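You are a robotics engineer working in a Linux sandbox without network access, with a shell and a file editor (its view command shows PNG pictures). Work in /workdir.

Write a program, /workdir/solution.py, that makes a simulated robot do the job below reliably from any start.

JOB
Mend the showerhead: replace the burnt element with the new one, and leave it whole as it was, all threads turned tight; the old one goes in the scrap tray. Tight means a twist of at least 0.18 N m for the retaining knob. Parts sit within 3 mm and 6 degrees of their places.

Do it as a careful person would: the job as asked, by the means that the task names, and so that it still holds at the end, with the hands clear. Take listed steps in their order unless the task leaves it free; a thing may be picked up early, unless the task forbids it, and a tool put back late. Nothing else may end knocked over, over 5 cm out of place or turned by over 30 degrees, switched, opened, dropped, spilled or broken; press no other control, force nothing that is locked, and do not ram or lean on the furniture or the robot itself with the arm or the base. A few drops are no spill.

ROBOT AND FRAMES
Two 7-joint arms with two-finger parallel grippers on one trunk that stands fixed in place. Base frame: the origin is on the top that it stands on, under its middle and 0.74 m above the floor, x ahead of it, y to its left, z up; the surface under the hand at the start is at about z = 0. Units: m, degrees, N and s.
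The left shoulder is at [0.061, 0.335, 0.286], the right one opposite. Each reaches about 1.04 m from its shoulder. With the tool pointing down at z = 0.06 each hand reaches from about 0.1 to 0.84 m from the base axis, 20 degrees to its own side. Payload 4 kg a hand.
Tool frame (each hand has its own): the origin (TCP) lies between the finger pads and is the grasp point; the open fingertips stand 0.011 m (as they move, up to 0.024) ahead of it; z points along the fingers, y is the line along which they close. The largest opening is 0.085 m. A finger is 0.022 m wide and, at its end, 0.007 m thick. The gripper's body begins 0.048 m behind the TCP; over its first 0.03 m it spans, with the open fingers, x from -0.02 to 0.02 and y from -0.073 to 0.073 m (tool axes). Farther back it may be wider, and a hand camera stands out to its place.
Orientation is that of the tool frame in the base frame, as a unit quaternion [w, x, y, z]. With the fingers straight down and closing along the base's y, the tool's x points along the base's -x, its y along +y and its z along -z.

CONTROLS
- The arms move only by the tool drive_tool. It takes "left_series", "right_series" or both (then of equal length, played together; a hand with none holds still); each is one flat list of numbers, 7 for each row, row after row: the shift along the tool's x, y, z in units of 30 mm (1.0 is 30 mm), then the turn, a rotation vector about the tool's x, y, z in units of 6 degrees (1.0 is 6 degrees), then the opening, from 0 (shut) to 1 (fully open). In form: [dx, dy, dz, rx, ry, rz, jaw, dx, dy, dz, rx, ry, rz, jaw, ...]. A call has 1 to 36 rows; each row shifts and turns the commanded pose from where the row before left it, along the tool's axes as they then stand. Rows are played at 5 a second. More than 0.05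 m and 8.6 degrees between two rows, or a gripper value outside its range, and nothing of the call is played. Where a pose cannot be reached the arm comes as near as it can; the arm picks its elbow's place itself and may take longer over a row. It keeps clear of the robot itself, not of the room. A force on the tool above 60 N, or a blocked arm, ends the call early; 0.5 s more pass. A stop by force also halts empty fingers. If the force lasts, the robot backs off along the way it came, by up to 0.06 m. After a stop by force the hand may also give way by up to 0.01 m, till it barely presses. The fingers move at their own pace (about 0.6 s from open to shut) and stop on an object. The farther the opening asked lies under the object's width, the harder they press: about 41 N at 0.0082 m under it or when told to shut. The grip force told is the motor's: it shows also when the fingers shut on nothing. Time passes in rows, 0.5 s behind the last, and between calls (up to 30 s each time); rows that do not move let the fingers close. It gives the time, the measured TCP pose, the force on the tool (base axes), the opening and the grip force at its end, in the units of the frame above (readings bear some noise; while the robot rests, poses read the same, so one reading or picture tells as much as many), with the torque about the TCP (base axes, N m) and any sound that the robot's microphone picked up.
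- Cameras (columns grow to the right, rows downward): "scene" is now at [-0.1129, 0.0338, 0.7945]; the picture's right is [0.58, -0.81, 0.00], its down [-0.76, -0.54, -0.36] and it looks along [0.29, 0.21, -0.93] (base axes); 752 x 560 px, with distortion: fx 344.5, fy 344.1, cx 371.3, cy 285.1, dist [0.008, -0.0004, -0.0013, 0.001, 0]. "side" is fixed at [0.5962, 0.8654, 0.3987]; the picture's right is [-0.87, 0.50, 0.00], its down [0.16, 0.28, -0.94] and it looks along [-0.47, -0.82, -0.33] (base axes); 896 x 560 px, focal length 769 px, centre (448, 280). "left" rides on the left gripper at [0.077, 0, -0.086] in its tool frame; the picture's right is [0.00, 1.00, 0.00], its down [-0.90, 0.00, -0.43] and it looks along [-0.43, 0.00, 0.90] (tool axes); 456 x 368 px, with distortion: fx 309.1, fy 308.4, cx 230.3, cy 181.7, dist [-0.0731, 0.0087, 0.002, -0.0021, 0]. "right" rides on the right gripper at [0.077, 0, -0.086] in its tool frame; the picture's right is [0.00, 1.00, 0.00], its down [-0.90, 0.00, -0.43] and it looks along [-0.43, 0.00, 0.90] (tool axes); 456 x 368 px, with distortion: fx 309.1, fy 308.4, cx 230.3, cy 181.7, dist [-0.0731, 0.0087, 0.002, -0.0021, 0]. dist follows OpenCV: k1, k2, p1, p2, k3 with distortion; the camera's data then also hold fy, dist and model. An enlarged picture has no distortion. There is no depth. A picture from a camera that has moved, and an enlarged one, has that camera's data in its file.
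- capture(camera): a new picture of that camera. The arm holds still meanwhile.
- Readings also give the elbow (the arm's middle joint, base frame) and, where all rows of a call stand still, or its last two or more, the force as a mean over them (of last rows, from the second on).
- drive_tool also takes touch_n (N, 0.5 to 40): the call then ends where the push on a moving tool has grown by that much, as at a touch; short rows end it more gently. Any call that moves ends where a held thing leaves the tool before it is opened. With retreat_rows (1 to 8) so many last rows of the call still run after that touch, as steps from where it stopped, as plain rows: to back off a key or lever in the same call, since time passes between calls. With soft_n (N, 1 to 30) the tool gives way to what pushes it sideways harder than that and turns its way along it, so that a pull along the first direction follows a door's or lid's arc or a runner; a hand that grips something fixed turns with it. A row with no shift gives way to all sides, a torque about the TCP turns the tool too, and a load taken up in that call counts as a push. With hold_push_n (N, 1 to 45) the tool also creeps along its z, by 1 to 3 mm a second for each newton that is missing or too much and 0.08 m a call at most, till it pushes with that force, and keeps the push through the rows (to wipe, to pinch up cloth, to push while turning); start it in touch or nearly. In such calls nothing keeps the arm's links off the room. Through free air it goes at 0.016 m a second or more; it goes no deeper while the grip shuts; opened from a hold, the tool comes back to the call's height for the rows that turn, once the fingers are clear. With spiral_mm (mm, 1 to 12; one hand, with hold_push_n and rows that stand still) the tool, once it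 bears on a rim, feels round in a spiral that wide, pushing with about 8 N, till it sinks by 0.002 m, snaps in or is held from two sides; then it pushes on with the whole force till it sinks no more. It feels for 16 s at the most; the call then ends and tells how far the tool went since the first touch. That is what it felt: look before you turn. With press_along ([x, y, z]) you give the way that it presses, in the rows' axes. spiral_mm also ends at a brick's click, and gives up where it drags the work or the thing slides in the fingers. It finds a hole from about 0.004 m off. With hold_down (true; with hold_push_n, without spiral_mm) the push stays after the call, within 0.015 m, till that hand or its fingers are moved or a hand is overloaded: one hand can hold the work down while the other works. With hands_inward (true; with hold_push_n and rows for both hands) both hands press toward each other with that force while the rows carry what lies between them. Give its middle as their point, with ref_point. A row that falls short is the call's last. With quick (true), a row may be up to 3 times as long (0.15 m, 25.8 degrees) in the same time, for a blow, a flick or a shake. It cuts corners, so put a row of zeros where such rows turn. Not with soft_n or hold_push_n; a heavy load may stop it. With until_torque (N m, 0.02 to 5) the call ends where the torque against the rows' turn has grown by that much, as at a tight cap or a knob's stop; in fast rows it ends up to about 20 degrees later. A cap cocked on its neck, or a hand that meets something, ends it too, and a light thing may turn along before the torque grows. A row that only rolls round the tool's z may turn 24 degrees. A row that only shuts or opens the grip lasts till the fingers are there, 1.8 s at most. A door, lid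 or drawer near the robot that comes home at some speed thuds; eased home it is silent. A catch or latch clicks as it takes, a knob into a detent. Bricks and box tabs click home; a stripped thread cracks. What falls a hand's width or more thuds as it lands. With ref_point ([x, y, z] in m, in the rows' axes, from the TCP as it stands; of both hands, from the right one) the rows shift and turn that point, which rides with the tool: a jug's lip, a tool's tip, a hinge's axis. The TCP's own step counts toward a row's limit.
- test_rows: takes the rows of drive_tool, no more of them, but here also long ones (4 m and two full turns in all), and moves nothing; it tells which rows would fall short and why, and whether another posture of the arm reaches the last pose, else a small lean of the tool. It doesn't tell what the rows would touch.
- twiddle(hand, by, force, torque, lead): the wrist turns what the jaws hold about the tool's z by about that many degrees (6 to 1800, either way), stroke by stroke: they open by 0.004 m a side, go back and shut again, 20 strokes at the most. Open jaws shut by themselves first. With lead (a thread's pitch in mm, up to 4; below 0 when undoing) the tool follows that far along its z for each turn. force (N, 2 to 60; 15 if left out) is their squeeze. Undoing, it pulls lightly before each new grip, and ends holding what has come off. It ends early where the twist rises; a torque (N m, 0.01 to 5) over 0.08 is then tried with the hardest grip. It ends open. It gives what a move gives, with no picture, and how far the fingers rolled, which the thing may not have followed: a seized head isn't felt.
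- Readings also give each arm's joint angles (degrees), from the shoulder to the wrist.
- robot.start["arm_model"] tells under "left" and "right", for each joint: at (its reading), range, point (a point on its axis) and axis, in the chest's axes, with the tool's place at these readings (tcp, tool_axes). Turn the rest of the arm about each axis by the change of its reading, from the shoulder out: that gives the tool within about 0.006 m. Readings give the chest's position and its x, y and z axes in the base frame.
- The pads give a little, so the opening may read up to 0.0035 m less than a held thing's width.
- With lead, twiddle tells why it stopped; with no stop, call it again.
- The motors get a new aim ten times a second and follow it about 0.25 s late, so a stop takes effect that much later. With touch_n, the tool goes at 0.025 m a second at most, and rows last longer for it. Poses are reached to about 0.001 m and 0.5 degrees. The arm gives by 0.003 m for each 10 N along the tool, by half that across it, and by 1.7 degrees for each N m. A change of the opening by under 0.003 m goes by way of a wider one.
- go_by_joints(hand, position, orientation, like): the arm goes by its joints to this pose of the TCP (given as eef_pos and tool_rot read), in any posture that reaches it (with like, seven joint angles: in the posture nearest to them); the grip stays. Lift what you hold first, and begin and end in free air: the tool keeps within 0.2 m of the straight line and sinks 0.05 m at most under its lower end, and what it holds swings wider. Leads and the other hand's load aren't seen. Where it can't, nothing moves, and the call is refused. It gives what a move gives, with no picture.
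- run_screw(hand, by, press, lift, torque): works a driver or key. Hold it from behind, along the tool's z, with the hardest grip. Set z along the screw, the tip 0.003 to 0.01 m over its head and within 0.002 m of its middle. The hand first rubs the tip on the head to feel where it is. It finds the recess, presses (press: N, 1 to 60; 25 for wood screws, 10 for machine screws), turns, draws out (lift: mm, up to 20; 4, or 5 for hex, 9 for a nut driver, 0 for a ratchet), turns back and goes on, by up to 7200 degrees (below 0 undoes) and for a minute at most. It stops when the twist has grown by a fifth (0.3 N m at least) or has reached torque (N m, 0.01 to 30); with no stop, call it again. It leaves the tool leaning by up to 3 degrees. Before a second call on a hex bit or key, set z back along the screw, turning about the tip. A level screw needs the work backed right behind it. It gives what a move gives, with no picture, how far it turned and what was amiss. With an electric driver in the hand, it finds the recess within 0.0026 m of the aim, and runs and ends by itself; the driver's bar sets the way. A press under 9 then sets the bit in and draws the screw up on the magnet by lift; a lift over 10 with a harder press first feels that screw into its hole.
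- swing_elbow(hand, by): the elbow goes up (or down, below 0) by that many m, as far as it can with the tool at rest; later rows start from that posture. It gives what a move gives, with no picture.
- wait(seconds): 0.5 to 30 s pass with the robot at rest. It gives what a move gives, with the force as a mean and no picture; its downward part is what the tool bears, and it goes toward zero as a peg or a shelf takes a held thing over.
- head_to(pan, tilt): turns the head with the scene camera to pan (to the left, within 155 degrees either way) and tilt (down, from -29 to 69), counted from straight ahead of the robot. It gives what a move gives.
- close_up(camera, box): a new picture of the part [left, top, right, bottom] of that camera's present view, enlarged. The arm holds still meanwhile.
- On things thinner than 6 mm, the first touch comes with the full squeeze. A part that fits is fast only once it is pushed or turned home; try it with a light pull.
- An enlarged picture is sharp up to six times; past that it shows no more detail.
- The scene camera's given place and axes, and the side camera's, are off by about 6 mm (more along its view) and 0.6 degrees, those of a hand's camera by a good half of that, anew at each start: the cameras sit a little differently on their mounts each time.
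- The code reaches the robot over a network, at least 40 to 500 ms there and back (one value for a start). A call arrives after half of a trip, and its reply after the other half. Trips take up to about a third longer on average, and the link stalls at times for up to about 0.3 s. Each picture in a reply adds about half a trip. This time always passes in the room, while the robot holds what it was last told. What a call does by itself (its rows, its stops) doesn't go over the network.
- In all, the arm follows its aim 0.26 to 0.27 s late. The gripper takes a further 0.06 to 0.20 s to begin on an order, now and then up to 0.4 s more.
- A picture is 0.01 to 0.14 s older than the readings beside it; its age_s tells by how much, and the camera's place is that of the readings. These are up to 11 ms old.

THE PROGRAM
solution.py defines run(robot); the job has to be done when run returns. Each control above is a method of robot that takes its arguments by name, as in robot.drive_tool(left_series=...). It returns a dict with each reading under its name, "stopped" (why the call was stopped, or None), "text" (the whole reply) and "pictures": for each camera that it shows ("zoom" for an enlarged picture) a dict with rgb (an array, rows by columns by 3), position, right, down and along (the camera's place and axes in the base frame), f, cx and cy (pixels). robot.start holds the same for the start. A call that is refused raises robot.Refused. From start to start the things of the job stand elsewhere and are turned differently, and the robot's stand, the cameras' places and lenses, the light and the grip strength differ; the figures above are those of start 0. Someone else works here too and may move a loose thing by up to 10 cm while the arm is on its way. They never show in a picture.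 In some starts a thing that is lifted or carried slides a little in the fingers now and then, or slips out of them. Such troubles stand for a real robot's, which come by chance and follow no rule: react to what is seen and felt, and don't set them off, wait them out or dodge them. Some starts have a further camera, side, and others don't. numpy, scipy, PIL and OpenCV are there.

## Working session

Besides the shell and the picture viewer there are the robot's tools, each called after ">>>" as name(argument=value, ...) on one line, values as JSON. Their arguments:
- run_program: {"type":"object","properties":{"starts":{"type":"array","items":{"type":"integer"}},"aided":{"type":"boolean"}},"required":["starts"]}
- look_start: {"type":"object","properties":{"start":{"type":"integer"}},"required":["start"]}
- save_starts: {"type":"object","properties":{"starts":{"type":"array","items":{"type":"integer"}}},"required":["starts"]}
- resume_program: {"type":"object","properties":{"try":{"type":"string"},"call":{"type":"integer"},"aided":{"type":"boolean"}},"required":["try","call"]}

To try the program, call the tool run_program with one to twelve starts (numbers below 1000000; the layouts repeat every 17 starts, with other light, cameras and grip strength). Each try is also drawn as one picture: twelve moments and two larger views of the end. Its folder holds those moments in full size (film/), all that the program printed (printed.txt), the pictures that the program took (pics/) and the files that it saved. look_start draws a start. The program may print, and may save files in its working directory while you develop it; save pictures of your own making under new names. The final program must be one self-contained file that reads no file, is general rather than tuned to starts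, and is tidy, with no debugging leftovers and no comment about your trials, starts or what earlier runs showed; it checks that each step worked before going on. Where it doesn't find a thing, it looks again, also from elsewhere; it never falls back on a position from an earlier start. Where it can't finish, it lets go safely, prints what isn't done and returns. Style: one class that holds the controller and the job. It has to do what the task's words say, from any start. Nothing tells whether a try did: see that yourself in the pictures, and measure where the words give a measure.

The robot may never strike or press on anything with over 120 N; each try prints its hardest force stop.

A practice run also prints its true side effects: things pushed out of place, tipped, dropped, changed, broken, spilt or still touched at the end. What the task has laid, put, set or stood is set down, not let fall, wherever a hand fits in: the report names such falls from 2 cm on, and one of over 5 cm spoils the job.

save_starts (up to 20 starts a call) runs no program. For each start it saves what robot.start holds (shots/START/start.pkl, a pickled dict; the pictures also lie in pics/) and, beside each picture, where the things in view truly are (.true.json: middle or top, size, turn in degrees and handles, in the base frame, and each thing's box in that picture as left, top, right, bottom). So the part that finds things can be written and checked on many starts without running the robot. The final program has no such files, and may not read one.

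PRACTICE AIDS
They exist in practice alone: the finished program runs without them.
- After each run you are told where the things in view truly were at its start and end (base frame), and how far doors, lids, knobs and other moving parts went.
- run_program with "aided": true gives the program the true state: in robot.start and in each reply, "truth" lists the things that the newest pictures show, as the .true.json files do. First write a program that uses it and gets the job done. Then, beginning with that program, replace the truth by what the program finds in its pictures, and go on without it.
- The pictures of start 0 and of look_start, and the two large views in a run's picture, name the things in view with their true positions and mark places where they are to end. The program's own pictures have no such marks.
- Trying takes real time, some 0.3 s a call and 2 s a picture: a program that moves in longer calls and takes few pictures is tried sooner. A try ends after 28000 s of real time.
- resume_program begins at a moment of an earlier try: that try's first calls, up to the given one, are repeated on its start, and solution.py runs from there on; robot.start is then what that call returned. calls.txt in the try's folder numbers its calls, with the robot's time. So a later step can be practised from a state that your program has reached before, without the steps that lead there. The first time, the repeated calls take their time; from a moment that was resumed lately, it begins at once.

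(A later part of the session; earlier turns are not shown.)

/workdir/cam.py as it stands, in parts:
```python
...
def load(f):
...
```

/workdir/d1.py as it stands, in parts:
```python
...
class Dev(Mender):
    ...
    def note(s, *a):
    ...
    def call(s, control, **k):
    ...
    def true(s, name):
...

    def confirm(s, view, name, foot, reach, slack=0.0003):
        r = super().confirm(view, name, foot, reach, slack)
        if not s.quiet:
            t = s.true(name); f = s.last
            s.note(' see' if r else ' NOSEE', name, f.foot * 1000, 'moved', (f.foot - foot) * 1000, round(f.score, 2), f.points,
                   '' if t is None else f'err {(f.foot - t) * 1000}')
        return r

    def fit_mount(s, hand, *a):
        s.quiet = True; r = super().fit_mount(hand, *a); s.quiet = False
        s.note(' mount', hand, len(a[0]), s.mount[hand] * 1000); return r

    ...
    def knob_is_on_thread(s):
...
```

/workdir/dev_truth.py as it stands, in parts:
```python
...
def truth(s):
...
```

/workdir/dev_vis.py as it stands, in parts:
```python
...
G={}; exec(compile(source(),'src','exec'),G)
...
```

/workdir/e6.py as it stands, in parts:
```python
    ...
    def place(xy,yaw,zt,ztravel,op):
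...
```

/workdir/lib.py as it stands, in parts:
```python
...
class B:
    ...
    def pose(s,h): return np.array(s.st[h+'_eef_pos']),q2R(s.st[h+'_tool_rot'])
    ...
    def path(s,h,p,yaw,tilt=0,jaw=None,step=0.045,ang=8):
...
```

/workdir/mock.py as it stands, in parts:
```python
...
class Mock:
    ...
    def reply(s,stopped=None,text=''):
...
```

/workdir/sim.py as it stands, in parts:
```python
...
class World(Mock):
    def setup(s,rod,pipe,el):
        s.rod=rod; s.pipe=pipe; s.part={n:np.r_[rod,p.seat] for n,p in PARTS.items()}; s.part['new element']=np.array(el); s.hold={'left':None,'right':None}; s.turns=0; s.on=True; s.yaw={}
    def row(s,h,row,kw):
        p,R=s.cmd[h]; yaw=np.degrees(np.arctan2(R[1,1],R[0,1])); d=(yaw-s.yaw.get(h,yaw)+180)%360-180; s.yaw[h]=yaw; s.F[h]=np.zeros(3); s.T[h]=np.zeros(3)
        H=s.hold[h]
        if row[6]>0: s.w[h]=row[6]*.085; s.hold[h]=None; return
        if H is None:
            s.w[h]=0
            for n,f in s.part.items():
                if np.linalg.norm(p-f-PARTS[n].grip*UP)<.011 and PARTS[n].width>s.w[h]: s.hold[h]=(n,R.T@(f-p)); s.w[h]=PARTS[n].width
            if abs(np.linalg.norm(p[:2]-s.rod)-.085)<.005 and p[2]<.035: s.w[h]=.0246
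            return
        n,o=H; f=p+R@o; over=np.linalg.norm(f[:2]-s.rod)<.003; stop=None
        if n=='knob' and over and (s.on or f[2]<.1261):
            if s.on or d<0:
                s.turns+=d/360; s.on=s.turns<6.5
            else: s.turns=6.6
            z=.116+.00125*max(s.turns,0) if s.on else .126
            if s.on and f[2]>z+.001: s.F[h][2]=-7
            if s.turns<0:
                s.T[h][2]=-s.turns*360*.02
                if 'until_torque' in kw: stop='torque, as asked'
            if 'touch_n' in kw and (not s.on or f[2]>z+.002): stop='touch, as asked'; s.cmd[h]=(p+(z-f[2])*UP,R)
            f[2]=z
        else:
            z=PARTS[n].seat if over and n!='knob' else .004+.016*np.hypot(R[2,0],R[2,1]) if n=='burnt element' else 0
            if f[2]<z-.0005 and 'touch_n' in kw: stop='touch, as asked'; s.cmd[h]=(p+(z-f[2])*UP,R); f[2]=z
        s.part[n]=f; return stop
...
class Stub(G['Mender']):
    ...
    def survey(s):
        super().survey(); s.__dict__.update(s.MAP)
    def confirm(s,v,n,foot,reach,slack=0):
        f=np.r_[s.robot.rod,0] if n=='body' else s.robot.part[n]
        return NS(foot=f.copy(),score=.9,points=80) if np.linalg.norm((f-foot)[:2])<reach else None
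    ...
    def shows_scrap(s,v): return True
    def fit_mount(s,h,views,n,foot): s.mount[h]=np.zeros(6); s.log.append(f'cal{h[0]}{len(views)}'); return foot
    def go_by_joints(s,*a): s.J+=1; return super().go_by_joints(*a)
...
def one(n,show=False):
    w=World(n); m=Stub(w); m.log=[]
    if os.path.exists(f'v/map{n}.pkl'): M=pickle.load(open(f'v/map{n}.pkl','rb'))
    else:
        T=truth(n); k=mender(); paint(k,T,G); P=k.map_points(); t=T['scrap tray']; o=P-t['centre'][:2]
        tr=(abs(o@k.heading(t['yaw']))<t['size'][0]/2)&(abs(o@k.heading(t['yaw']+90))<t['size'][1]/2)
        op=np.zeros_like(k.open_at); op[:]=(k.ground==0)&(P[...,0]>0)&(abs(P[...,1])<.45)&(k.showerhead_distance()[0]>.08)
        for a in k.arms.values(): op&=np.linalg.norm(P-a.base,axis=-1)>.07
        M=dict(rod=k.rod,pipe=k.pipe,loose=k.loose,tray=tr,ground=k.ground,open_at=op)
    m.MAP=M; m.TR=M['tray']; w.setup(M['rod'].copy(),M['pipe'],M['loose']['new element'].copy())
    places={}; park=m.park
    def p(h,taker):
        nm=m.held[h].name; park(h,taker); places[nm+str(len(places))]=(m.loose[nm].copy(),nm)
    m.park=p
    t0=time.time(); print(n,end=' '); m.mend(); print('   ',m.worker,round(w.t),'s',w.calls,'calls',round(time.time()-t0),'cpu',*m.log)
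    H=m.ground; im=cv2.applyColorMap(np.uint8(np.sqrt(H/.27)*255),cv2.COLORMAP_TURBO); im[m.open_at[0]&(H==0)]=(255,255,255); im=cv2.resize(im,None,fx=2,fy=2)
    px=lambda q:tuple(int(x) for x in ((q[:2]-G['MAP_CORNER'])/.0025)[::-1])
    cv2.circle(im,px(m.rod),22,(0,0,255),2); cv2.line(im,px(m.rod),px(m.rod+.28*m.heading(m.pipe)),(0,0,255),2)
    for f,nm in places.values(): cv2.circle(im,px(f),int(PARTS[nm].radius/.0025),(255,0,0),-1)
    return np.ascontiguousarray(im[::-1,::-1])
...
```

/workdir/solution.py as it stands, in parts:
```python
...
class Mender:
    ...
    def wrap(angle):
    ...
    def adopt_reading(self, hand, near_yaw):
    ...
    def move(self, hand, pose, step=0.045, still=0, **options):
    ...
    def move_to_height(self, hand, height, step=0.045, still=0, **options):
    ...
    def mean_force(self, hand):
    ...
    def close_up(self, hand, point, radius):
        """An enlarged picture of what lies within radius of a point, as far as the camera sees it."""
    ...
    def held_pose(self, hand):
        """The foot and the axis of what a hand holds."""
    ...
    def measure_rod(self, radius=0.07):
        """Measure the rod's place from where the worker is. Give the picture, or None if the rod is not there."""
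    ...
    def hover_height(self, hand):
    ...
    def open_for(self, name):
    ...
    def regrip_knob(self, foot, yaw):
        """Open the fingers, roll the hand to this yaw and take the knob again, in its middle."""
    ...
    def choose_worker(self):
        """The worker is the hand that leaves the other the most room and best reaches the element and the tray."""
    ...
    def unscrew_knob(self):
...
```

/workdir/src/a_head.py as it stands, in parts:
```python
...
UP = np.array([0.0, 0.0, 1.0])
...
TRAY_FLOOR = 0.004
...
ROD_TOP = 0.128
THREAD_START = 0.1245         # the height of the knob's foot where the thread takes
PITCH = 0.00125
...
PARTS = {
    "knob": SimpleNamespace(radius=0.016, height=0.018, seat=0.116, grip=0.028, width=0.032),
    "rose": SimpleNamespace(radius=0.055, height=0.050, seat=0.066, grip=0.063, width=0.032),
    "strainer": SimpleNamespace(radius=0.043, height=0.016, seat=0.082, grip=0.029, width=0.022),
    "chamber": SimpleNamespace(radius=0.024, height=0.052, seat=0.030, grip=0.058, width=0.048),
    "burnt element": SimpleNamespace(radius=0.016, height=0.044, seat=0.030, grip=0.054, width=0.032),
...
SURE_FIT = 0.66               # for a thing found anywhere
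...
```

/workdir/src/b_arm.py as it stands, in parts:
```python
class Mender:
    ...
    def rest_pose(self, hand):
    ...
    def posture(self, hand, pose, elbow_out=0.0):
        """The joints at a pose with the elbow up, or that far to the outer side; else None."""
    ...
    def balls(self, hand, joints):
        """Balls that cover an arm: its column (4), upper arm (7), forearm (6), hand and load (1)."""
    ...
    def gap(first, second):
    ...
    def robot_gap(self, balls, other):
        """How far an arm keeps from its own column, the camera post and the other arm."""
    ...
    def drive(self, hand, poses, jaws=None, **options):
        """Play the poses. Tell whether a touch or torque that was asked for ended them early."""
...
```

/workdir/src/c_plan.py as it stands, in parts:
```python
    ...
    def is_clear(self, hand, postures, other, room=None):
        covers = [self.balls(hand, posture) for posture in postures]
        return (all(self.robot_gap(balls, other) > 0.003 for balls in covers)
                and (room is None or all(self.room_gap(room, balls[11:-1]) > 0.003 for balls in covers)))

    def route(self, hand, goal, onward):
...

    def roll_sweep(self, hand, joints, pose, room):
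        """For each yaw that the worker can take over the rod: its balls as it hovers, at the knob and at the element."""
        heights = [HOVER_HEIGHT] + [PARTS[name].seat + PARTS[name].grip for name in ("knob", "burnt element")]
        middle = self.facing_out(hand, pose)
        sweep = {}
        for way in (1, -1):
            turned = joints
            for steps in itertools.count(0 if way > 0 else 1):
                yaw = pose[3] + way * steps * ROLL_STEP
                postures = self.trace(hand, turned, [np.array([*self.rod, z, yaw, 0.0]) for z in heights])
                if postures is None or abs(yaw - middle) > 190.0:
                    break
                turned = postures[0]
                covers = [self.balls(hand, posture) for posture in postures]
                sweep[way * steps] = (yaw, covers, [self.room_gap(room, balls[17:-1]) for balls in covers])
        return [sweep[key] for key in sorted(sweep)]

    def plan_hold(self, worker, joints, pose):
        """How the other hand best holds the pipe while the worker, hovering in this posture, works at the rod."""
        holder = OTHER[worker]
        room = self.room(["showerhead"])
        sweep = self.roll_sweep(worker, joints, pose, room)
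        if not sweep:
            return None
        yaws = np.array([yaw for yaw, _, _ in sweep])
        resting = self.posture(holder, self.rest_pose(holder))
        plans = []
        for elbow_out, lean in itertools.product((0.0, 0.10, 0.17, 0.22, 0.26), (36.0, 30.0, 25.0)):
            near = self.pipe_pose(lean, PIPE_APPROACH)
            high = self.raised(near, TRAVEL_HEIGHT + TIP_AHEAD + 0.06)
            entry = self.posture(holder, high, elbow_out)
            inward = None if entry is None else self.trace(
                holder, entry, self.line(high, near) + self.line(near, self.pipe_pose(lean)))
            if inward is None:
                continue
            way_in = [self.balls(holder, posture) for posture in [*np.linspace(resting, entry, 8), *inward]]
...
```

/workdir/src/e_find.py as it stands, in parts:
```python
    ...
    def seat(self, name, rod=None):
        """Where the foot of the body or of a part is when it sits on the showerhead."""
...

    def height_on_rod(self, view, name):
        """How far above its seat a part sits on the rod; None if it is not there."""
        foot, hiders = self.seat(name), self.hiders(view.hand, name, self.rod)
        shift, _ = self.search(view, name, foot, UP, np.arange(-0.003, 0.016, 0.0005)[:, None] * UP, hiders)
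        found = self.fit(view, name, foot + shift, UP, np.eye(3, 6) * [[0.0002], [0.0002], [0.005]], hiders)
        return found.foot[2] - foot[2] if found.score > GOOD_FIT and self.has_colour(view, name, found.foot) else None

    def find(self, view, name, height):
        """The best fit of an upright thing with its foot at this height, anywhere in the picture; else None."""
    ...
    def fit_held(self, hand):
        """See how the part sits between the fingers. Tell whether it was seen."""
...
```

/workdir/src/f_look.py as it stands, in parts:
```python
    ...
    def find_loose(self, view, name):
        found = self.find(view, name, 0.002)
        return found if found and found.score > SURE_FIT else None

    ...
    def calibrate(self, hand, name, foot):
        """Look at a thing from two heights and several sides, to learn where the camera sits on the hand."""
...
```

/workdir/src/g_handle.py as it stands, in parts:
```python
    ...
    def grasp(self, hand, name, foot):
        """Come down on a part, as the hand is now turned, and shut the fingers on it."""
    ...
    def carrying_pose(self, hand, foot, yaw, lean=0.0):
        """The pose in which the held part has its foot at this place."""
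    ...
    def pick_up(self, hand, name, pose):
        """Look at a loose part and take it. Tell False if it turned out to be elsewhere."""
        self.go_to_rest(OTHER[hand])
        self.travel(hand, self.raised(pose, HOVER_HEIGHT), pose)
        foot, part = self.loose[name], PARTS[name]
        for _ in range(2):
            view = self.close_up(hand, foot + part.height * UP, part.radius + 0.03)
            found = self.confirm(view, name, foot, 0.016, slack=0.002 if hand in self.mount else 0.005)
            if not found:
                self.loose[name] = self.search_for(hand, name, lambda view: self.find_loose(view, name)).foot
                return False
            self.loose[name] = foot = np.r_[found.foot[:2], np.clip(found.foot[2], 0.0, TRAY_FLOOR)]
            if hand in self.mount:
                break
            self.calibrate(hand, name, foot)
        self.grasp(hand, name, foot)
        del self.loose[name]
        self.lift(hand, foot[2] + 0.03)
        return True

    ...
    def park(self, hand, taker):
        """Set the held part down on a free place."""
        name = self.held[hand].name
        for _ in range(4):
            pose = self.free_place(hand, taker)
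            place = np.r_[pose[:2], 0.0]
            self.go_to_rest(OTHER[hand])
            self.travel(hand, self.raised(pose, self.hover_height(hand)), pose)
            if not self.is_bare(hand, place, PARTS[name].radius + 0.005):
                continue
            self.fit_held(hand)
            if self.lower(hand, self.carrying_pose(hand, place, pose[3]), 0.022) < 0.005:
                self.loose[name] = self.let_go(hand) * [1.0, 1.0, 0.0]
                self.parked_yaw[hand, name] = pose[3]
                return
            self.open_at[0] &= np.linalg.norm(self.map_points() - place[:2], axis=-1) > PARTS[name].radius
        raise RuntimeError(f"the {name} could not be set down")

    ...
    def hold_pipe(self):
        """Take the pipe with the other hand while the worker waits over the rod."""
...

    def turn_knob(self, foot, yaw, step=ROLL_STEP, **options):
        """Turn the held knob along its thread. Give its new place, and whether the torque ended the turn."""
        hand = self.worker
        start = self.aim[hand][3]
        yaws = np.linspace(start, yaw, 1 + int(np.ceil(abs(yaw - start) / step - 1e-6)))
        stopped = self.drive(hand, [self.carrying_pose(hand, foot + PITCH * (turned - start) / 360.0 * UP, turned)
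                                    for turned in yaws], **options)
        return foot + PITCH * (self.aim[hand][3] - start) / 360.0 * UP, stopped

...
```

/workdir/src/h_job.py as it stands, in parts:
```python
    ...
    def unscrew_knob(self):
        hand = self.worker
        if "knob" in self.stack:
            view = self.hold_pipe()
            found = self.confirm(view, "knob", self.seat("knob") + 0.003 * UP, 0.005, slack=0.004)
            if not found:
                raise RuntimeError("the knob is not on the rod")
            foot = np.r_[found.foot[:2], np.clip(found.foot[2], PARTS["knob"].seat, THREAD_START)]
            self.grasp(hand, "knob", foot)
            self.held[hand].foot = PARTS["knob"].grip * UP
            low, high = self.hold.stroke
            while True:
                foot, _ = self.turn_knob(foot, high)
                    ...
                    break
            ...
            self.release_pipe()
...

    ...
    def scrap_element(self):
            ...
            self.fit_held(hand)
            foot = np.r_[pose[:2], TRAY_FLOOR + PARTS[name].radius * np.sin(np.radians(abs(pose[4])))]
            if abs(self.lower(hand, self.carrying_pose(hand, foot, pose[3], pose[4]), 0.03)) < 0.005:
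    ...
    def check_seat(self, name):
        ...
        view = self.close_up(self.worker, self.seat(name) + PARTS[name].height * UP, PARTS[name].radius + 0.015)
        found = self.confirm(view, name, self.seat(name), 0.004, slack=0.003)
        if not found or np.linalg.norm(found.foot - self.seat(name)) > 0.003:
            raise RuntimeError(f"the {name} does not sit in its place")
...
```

```bash
cd /workdir; python3 - <<'E'
import re
def sub(f,a,b,n=1):
    s=open(f).read(); assert s.count(a)>=1,(f,a); open(f,'w').write(s.replace(a,b) if n==0 else s.replace(a,b,n))
sub('src/e_find.py','''    def height_on_rod(self, view, name):
        """How far above its seat a part sits on the rod; None if it is not there."""''','''    def foot_on_rod(self, view, name):
        """Where the foot of a part on the rod is, at its seat or above it; None if it is not there."""''')
sub('src/e_find.py','''np.eye(3, 6) * [[0.0002], [0.0002], [0.005]], hiders)
        return found.foot[2] - foot[2] if''','''np.eye(3, 6) * [[0.0005], [0.0005], [0.005]], hiders)
        return found.foot if''')
sub('src/f_look.py','''        found = self.find(view, name, 0.002)
        return found if found and found.score > SURE_FIT else None''','''        """The fit of a part that stands on the table or in a tray; else None."""
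        found = self.find(view, name, TRAY_FLOOR / 2.0)
        if not found or found.score < SURE_FIT:
            return None
        found.foot[2] = TRAY_FLOOR / 2.0
        return found''')
sub('src/g_handle.py','''            found = self.confirm(view, name, foot, 0.016, slack=0.002 if hand in self.mount else 0.005)
''','''            found = self.confirm(view, name, foot, 0.016, [-0.001, 0.001] if hand in self.mount else None)
''')
sub('src/g_handle.py','''            self.loose[name] = foot = np.r_[found.foot[:2], np.clip(found.foot[2], 0.0, TRAY_FLOOR)]
            if hand in self.mount:
                break
            self.calibrate(hand, name, foot)
''','''            if hand in self.mount:
                break
            self.calibrate(hand, name, np.r_[found.foot[:2], foot[2]])
        foot = np.r_[found.foot[:2], np.clip(found.foot[2], 0.0, TRAY_FLOOR)]
''')
sub('src/g_handle.py','''        yaws = np.linspace(start, yaw, 1 + int(np.ceil(abs(yaw - start) / step - 1e-6)))
        stopped = self.drive(hand, [self.carrying_pose(hand, foot + PITCH * (turned - start) / 360.0 * UP, turned)
                                    for turned in yaws], **options)
''','''        yaws = np.linspace(start, yaw, 1 + int(np.ceil(abs(yaw - start) / step - 1e-6)))
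        follow = self.carrying_pose(hand, foot + PITCH * (yaw - start) / 360.0 * UP, yaw)
        stopped = self.drive(hand, [*(self.carrying_pose(hand, foot, turned) for turned in yaws), follow], **options)
''')
sub('src/h_job.py','''            view = self.hold_pipe()
            found = self.confirm(view, "knob", self.seat("knob") + 0.003 * UP, 0.005, slack=0.004)
            if not found:
                raise RuntimeError("the knob is not on the rod")
            foot = np.r_[found.foot[:2], np.clip(found.foot[2], PARTS["knob"].seat, THREAD_START)]
            self.grasp(hand, "knob", foot)
            self.held[hand].foot = PARTS["knob"].grip * UP
''','''            foot = self.grasp_knob(self.hold_pipe())
''')
sub('src/h_job.py','''            found = self.confirm(view, "knob", self.seat("knob") + 0.003 * UP, 0.005, slack=0.004)
            if not found:
                raise RuntimeError("the knob is not on the rod")
            foot = np.r_[found.foot[:2], np.clip(found.foot[2], PARTS["knob"].seat, THREAD_START)]
            self.grasp(hand, "knob", foot)
''','''            foot = self.grasp_knob(view)
''')
sub('src/h_job.py','''        found = self.confirm(view, name, self.seat(name), 0.004, slack=0.003)
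        if not found or np.linalg.norm(found.foot - self.seat(name)) > 0.003:''','''        foot = self.foot_on_rod(view, name)
        if foot is None or np.linalg.norm(foot - self.seat(name)) > 0.003:''')
sub('src/g_handle.py','''    def turn_knob(self''','''    def grasp_knob(self, view):
        """Take the knob where the picture shows it on its thread. Give its place."""
        foot = self.foot_on_rod(view, "knob")
        if foot is None:
            raise RuntimeError("the knob is not on the rod")
        foot[2] = np.clip(foot[2], PARTS["knob"].seat, THREAD_START)
        self.grasp(self.worker, "knob", foot)
        self.held[self.worker].foot = PARTS["knob"].grip * UP
        return foot

    def turn_knob(self''')
sub('src/a_head.py','seat=0.116, grip=0.028','seat=0.116, grip=0.027')
sub('src/a_head.py','THREAD_START = 0.1245 ','THREAD_START = 0.1235 ')
sub('src/h_job.py','''            self.fit_held(hand)
            foot = np.r_[pose[:2], TRAY_FLOOR''','''            foot = np.r_[pose[:2], TRAY_FLOOR''')
sub('src/c_plan.py','''    def roll_sweep(self, hand, joints, pose, room):''','''    def roll_sweep(self, hand, joints, pose, room, other):''')
sub('src/c_plan.py','''                covers = [self.balls(hand, posture) for posture in postures]
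                sweep[''','''                covers = [self.balls(hand, posture) for posture in postures]
                if self.robot_gap(covers[0], other) < 0.003:
                    break
                sweep[''')
sub('src/c_plan.py','''        sweep = self.roll_sweep(worker, joints, pose, room)
''','''        resting = self.posture(holder, self.rest_pose(holder))
        sweep = self.roll_sweep(worker, joints, pose, room, self.balls(holder, resting))
''')
sub('src/c_plan.py','''        resting = self.posture(holder, self.rest_pose(holder))
        plans = []''','''        plans = []''')
# harness
sub('d1.py','''    def confirm(s, view, name, foot, reach, slack=0.0003):
        r = super().confirm(view, name, foot, reach, slack)''','''    def foot_on_rod(s, view, name):
        r = super().foot_on_rod(view, name); t = s.true(name)
        s.note(' onrod' if r is not None else ' NOTONROD', name, '' if r is None else (r - s.seat(name)) * 1000, '' if t is None or r is None else f'err {(r - t) * 1000}')
        return r

    def confirm(s, view, name, foot, reach, rises=None):
        r = super().confirm(view, name, foot, reach, rises)''')
sub('d1.py',"len(a[0]), s.mount[hand] * 1000); return r","len(a[0]), r if r is None else r * 1000); return r")
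sub('sim.py','def confirm(s,v,n,foot,reach,slack=0):','def foot_on_rod(s,v,n): return s.robot.part[n].copy()\n    def confirm(s,v,n,foot,reach,rises=None):')
sub('sim.py',"s.mount[h]=np.zeros(6); s.log.append(f'cal{h[0]}{len(views)}'); return foot","s.log.append(f'cal{h[0]}{len(views)}'); return np.zeros(6)")
sub('sim.py','''    def row(s,h,row,kw):
''','''    def row(s,h,row,kw):
        m=s.m; o=G['OTHER'][h]; g=m.robot_gap(m.balls(h,s.q[h]),m.balls(o,s.q[o]))
        if g<s.gap[0]: s.gap=(round(g,4),h,round(s.t))
''')
sub('sim.py',"w=World(n); m=Stub(w); m.log=[]","w=World(n); m=Stub(w); m.log=[]; w.m=m; w.gap=(1,)")
sub('sim.py',"'cpu',*m.log)","'cpu',w.gap,*m.log)")
sub('sim.py',"s.on=s.turns<6.5","s.on=s.turns<6.1")
sub('sim.py',"else: s.turns=6.6","else: s.turns=6.11")
sub('sim.py',"if s.on else .126","if s.on else .1237")
sub('sim.py',"f[2]<.1261","f[2]<.1242")
E
nproc; (for g in "0 1 2 3" "4 5 6 7" "8 9 10 11" "12 13 14 15 16"; do python3 sim.py $g > /tmp/sim_${g// /_}.txt 2>&1 & done; wait); cat /tmp/sim_*.txt
```

```text
2
0 The showerhead is mended.
    right 637 s 347 calls 46 cpu (0.0078, 'right', 210) 34jjj calr4 195jjj 16 16 18 39jjj 9 call4 65jj 21 20 20 176jjj
1 The showerhead is mended.
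    right 532 s 274 calls 44 cpu (0.0327, 'right', 265) 34jjj calr4 161jjj 16 16 17 35jjj 9 23 21 19 19 155jjj
2 The showerhead is mended.
    right 541 s 275 calls 40 cpu (0.0356, 'right', 268) 35jjj calr4 161jjj 16 17 18 36jjj 8 24 21 21 19 157jjj
3 The showerhead is mended.
    right 525 s 271 calls 33 cpu (0.0316, 'right', 263) 34jjj calr4 159jjj 16 16 18 33jjj 9 21 21 19 20 150jjj
12 The showerhead is mended.
    left 535 s 273 calls 46 cpu (0.0311, 'left', 270) 35jjj call4 165jjjj 16 16 18 34jjj 9 22 22 19 20 151jjj
13 The showerhead is mended.
    right 542 s 285 calls 55 cpu (0.0042, 'right', 294) 34jjj calr4 159jjj 16 16 17 33jjj 9 38 21 19 20 152jjj
14 The showerhead is mended.
    right 536 s 275 calls 40 cpu (0.0206, 'right', 301) 35jjj calr4 161jjj 16 15 17 36jjj 10 25 21 18 19 153jjj
15 The showerhead is mended.
    right 529 s 271 calls 28 cpu (0.0083, 'right', 297) 34jjj calr4 159jjj 16 17 18 33jjj 9 23 21 20 20 150jjj
16 The showerhead is mended.
    right 550 s 285 calls 26 cpu (0.0046, 'right', 46) 34jjj calr4 161jjj 17 16 17 35jjj 9 39 21 19 20 154jjj
4 The showerhead is mended.
    left 556 s 277 calls 41 cpu (0.0168, 'left', 521) 35jjj call4 174jjjj 16 15 17 36jjj 11 23 21 18 19 164jjj
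5 The showerhead is mended.
    right 591 s 313 calls 48 cpu (0.0046, 'right', 181) 34jjj calr3 165jjj 17 17 18 37jjj 9 call4 66jj 20 20 20 160jjj
6 The showerhead is mended.
    left 561 s 287 calls 59 cpu (0.0095, 'left', 306) 33jjj call4 167jjjj 16 17 19 36jjj 9 39 21 22 20 155jjj
7 The showerhead is mended.
    right 532 s 274 calls 25 cpu (0.0234, 'right', 358) 34jjj calr4 161jjj 16 15 17 35jjj 8 23 21 19 19 156jjj
8 The showerhead is mended.
    right 535 s 275 calls 41 cpu (0.0272, 'right', 500) 35jjj calr4 161jjj 16 16 18 37jjj 10 22 21 19 19 154jjj
9 The showerhead is mended.
    right 539 s 275 calls 43 cpu (0.0038, 'right', 368) 35jjj calr4 161jjj 17 17 18 36jjj 9 22 21 20 20 154jjj
10 The showerhead is mended.
    right 530 s 274 calls 38 cpu (0.0349, 'right', 225) 34jjj calr4 160jjj 16 16 17 35jjj 10 23 21 19 20 153jjj
11 The showerhead is mended.
    left 533 s 277 calls 34 cpu (0.0282, 'left', 285) 34jjj call4 164jjjj 16 16 18 34jjj 9 22 22 19 19 152jjj
```

```bash
cd /workdir; cat > e14.py <<'E'

np.set_printoptions(precision=2)
class Exp(Dev):
    def kyaw(s, tag, *more):
        h = s.worker; s.close_up(h, s.seat('knob') + .01 * UP, .04); t = s.truth.get('retaining knob'); b = s.truth.get('shower body') or s.truth.get('spray rose')
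        y = t['yaw'] if t else np.nan
        if not hasattr(s, 'y0'): s.y0 = y
        s.note('K', tag, 'past initial', -s.wrap(y - s.y0), 'body', b and b['yaw'], 'hand', round(s.aim[h][3], 1), s.state[h + '_ft_torque'], *more)

    def ladder(s, foot, taus, step):
        h = s.worker; low, high = s.hold.stroke
        for tau in taus:
            s.regrip_knob(foot, min(low + 96, high)); y = s.aim[h][3]
            _, st = s.turn_knob(foot, y - min(35 * step - step, y - low), step=step, until_torque=tau)
            s.kyaw(f'step {step} tau {tau} stop {st} rolled {y - s.aim[h][3]:.0f}')
            if not st and tau > .45: return

    def loosen(s, foot):
        h = s.worker; low, high = s.hold.stroke
        s.regrip_knob(foot, low); s.turn_knob(foot, low + 72); s.kyaw('loosened')

    def torque_test(s):
        h = s.worker; foot = s.grasp_knob(s.hold_pipe()); low, high = s.hold.stroke; s.kyaw('initial')
        s.loosen(foot); s.ladder(foot, (.12, .12, .2, .2, .25, .25, .3, .3, .4), 2.5)
        s.loosen(foot); s.ladder(foot, (.3, .3, .3), 6.0)
        s.loosen(foot); s.ladder(foot, (.3, .3), 12.0)
        if high - low >= 200:
            for tau in (.25, .35):
                s.loosen(foot); s.regrip_knob(foot, (low + high) / 2); s.held[h] = None
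                r = s.call('twiddle', hand=h, by=120, force=40, torque=tau, lead=1.25)
                s.adopt_reading(h, s.aim[h][3]); s.jaw[h] = s.open_for('knob')
                s.kyaw(f'twiddle {tau}', [l for l in r['text'].split('\n') if not l.startswith(('left', 'right', 'chest', 'head'))])
        s.ladder(foot, (.4, .5, .6, .7, .8, 1.0, 1.2, 1.5), 2.5)

    def peck(s, place, yaw, force=8.0):
        h = s.worker
        s.move(h, s.carrying_pose(h, np.r_[place, .1315], yaw), step=.004)
        s.move(h, s.carrying_pose(h, np.r_[place, .118], yaw), step=.002, touch_n=force)
        s.drive(h, [s.aim[h]] * 2)
        f = s.held_pose(h)[0]
        s.note('P', (place - s.rod) * 1000, 'at', (f - np.r_[s.rod, 0]) * 1000, 'F', s.mean_force(h), 'T', s.state[h + '_ft_torque'])
        return f

    def back(s):
        h = s.worker
        return s.move_to_height(h, s.aim[h][2] + .1315 - s.held_pose(h)[0][2], step=.004, touch_n=12)

    def undo(s, yaw):
        h = s.worker; f = s.held_pose(h)[0]
        s.turn_knob(f, yaw, step=8.)
        for _ in range(3):
            if not s.knob_is_on_thread(): return s.back()
            y = s.aim[h][3]; s.turn_knob(s.held_pose(h)[0], y + 16, step=8.)
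        raise RuntimeError('stuck on thread')

    def peck_test(s):
        h = s.worker
        s.release_pipe = lambda: None; s.park = lambda *a, **k: None
        s.unscrew_knob(); low, high = s.hold.stroke
        yaw = s.hold.wait_yaw
        s.move(h, np.r_[s.aim[h][:3], yaw, 0.]); s.move(h, np.r_[s.rod, s.hover_height(h), yaw, 0.], step=.008, still=1)
        s.measure_rod(); s.close_up(h, np.r_[s.rod, .125], .025); s.note('TIP', s.rod * 1000, s.held[h].foot * 1000)
        s.fit_held(h); s.held[h].axis = -UP
        res = []
        for a in (0, -1, 1, -2, 2):
            for b in (0, -1, 1, -2, 2):
                if abs(a) + abs(b) > 3: continue
                p = s.rod + .001 * np.array([a, b]); f = s.peck(p, yaw); res.append((f[2], p))
                if s.back(): s.note('STUCK')
        good = [p for z, p in res if z < .1255]
        mid = np.mean(good, 0) if good else s.rod; s.note('MID', (mid - s.rod) * 1000, len(good))
        y = float(np.clip(yaw, low + 100, high - 40)) if high - low > 140 else high - 30
        s.move(h, s.carrying_pose(h, np.r_[mid, .1315], y))
        s.peck(mid, y, 4.)
        for k in range(8):
            s.turn_knob(s.held_pose(h)[0] - .001 * UP, s.aim[h][3] - 8, step=8.); s.move_to_height(h, s.aim[h][2] + .001)
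            if s.knob_is_on_thread(): break
            s.move(h, s.carrying_pose(h, np.r_[mid, .118], s.aim[h][3]), step=.002, touch_n=4.)
        s.note('ENGAGED after', y - s.aim[h][3]); s.undo(y)
        for off in ([.002, 0], [0, -.0028]):
            s.move(h, s.carrying_pose(h, np.r_[mid, .1315], y)); f = s.peck(mid + off, y)
            s.turn_knob(np.r_[mid + off, f[2] - .003], y - 48, step=8.)
            s.note('PRESSED TURN', off, (s.held_pose(h)[0] - np.r_[mid, 0]) * 1000, s.state[h + '_force'])
            s.move(h, s.carrying_pose(h, np.r_[mid + off, s.held_pose(h)[0][2]], s.aim[h][3])); s.undo(y)
        s.move(h, s.carrying_pose(h, np.r_[mid, .1315], y)); s.peck(mid + [-.003, 0], y, 3.)
        r = s.call('drive_tool', **{h + '_series': [0, 0, 0, 0, 0, 0, 0] * 3}, hold_push_n=8, spiral_mm=4)
        s.note('SPIRAL', (s.held_pose(h)[0] - np.r_[mid, 0]) * 1000, s.state[h + '_force'], [l for l in r['text'].split('\n') if not l.startswith(('left', 'right', 'chest', 'head'))])


def run(robot):
    s = Exp(robot)
    try:
        s.survey(); s.choose_worker()
        (s.torque_test if int(abs(robot.start['left_eef_pos'][0]) * 1e4 + abs(robot.start['right_eef_pos'][1]) * 1e4) % 2 else s.peck_test)()
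        print('done')
    except Exception:
        s.note('CRASH', traceback.format_exc()); print('CRASH', traceback.format_exc()[-200:])
E
cat src/*.py d1.py e14.py > solution.py; python3 -c "
import ast;ast.parse(open('solution.py').read())
import pickle
for n in range(17):
    st=pickle.load(open(f'shots/{n}/start.pkl','rb')); print(n,int(abs(st['left_eef_pos'][0]) * 1e4 + abs(st['right_eef_pos'][1]) * 1e4) % 2,end='; ')
"
cat > /tmp/x.py <<'E'
import sys; sys.path.insert(0,'/workdir')
import os; os.chdir('/workdir')
import sim
from sim import *
src=open('/workdir/d1.py').read()+open('/workdir/e14.py').read()
G['Mender']=Stub; exec(src,G)
for test in ('torque_test','peck_test'):
    w=World(3); m=G['Exp'](w); m.log=[]; w.m=m; w.gap=(1,); m.note=lambda *a:None
    M=pickle.load(open('v/map2.pkl','rb')); m.MAP=M; m.TR=M['tray']; w.setup(M['rod'].copy(),M['pipe'],M['loose']['new element'].copy())
    m.last=NS(foot=np.zeros(3),score=1,points=1); w.twiddle=lambda **k:w.reply()
    m.survey(); m.choose_worker()
    try: getattr(m,test)()
    except RuntimeError as e: print(e)
    print(test,w.t,w.calls)
E
python3 /tmp/x.py
```

```text
0 0; 1 0; 2 0; 3 1; 4 1; 5 1; 6 0; 7 1; 8 1; 9 0; 10 0; 11 1; 12 1; 13 1; 14 1; 15 0; 16 1; Traceback (most recent call last):
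  File "/tmp/x.py", line 11, in <module>
    m.survey(); m.choose_worker()
    ~~~~~~~~^^
  File "/workdir/sim.py", line 47, in survey
    super().survey(); s.__dict__.update(s.MAP)
    ~~~~~~~~~~~~~~^^
  File "src", line 1155, in survey
  File "src", line 520, in go_to_rest
  File "src", line 501, in travel_by_joints
  File "/workdir/sim.py", line 57, in go_by_joints
    def go_by_joints(s,*a): s.J+=1; return super().go_by_joints(*a)
                            ^^^
AttributeError: 'Exp' object has no attribute 'J'
```

```bash
cd /workdir; sed -i 's/m.log=\[\]; w.m=m; w.gap=(1,); m.note/m.log=[]; m.J=0; w.m=m; w.gap=(1,); m.note/' /tmp/x.py; python3 /tmp/x.py
```

```text
torque_test 187.8863596117234 136
peck_test 317.2863596117209 204
```

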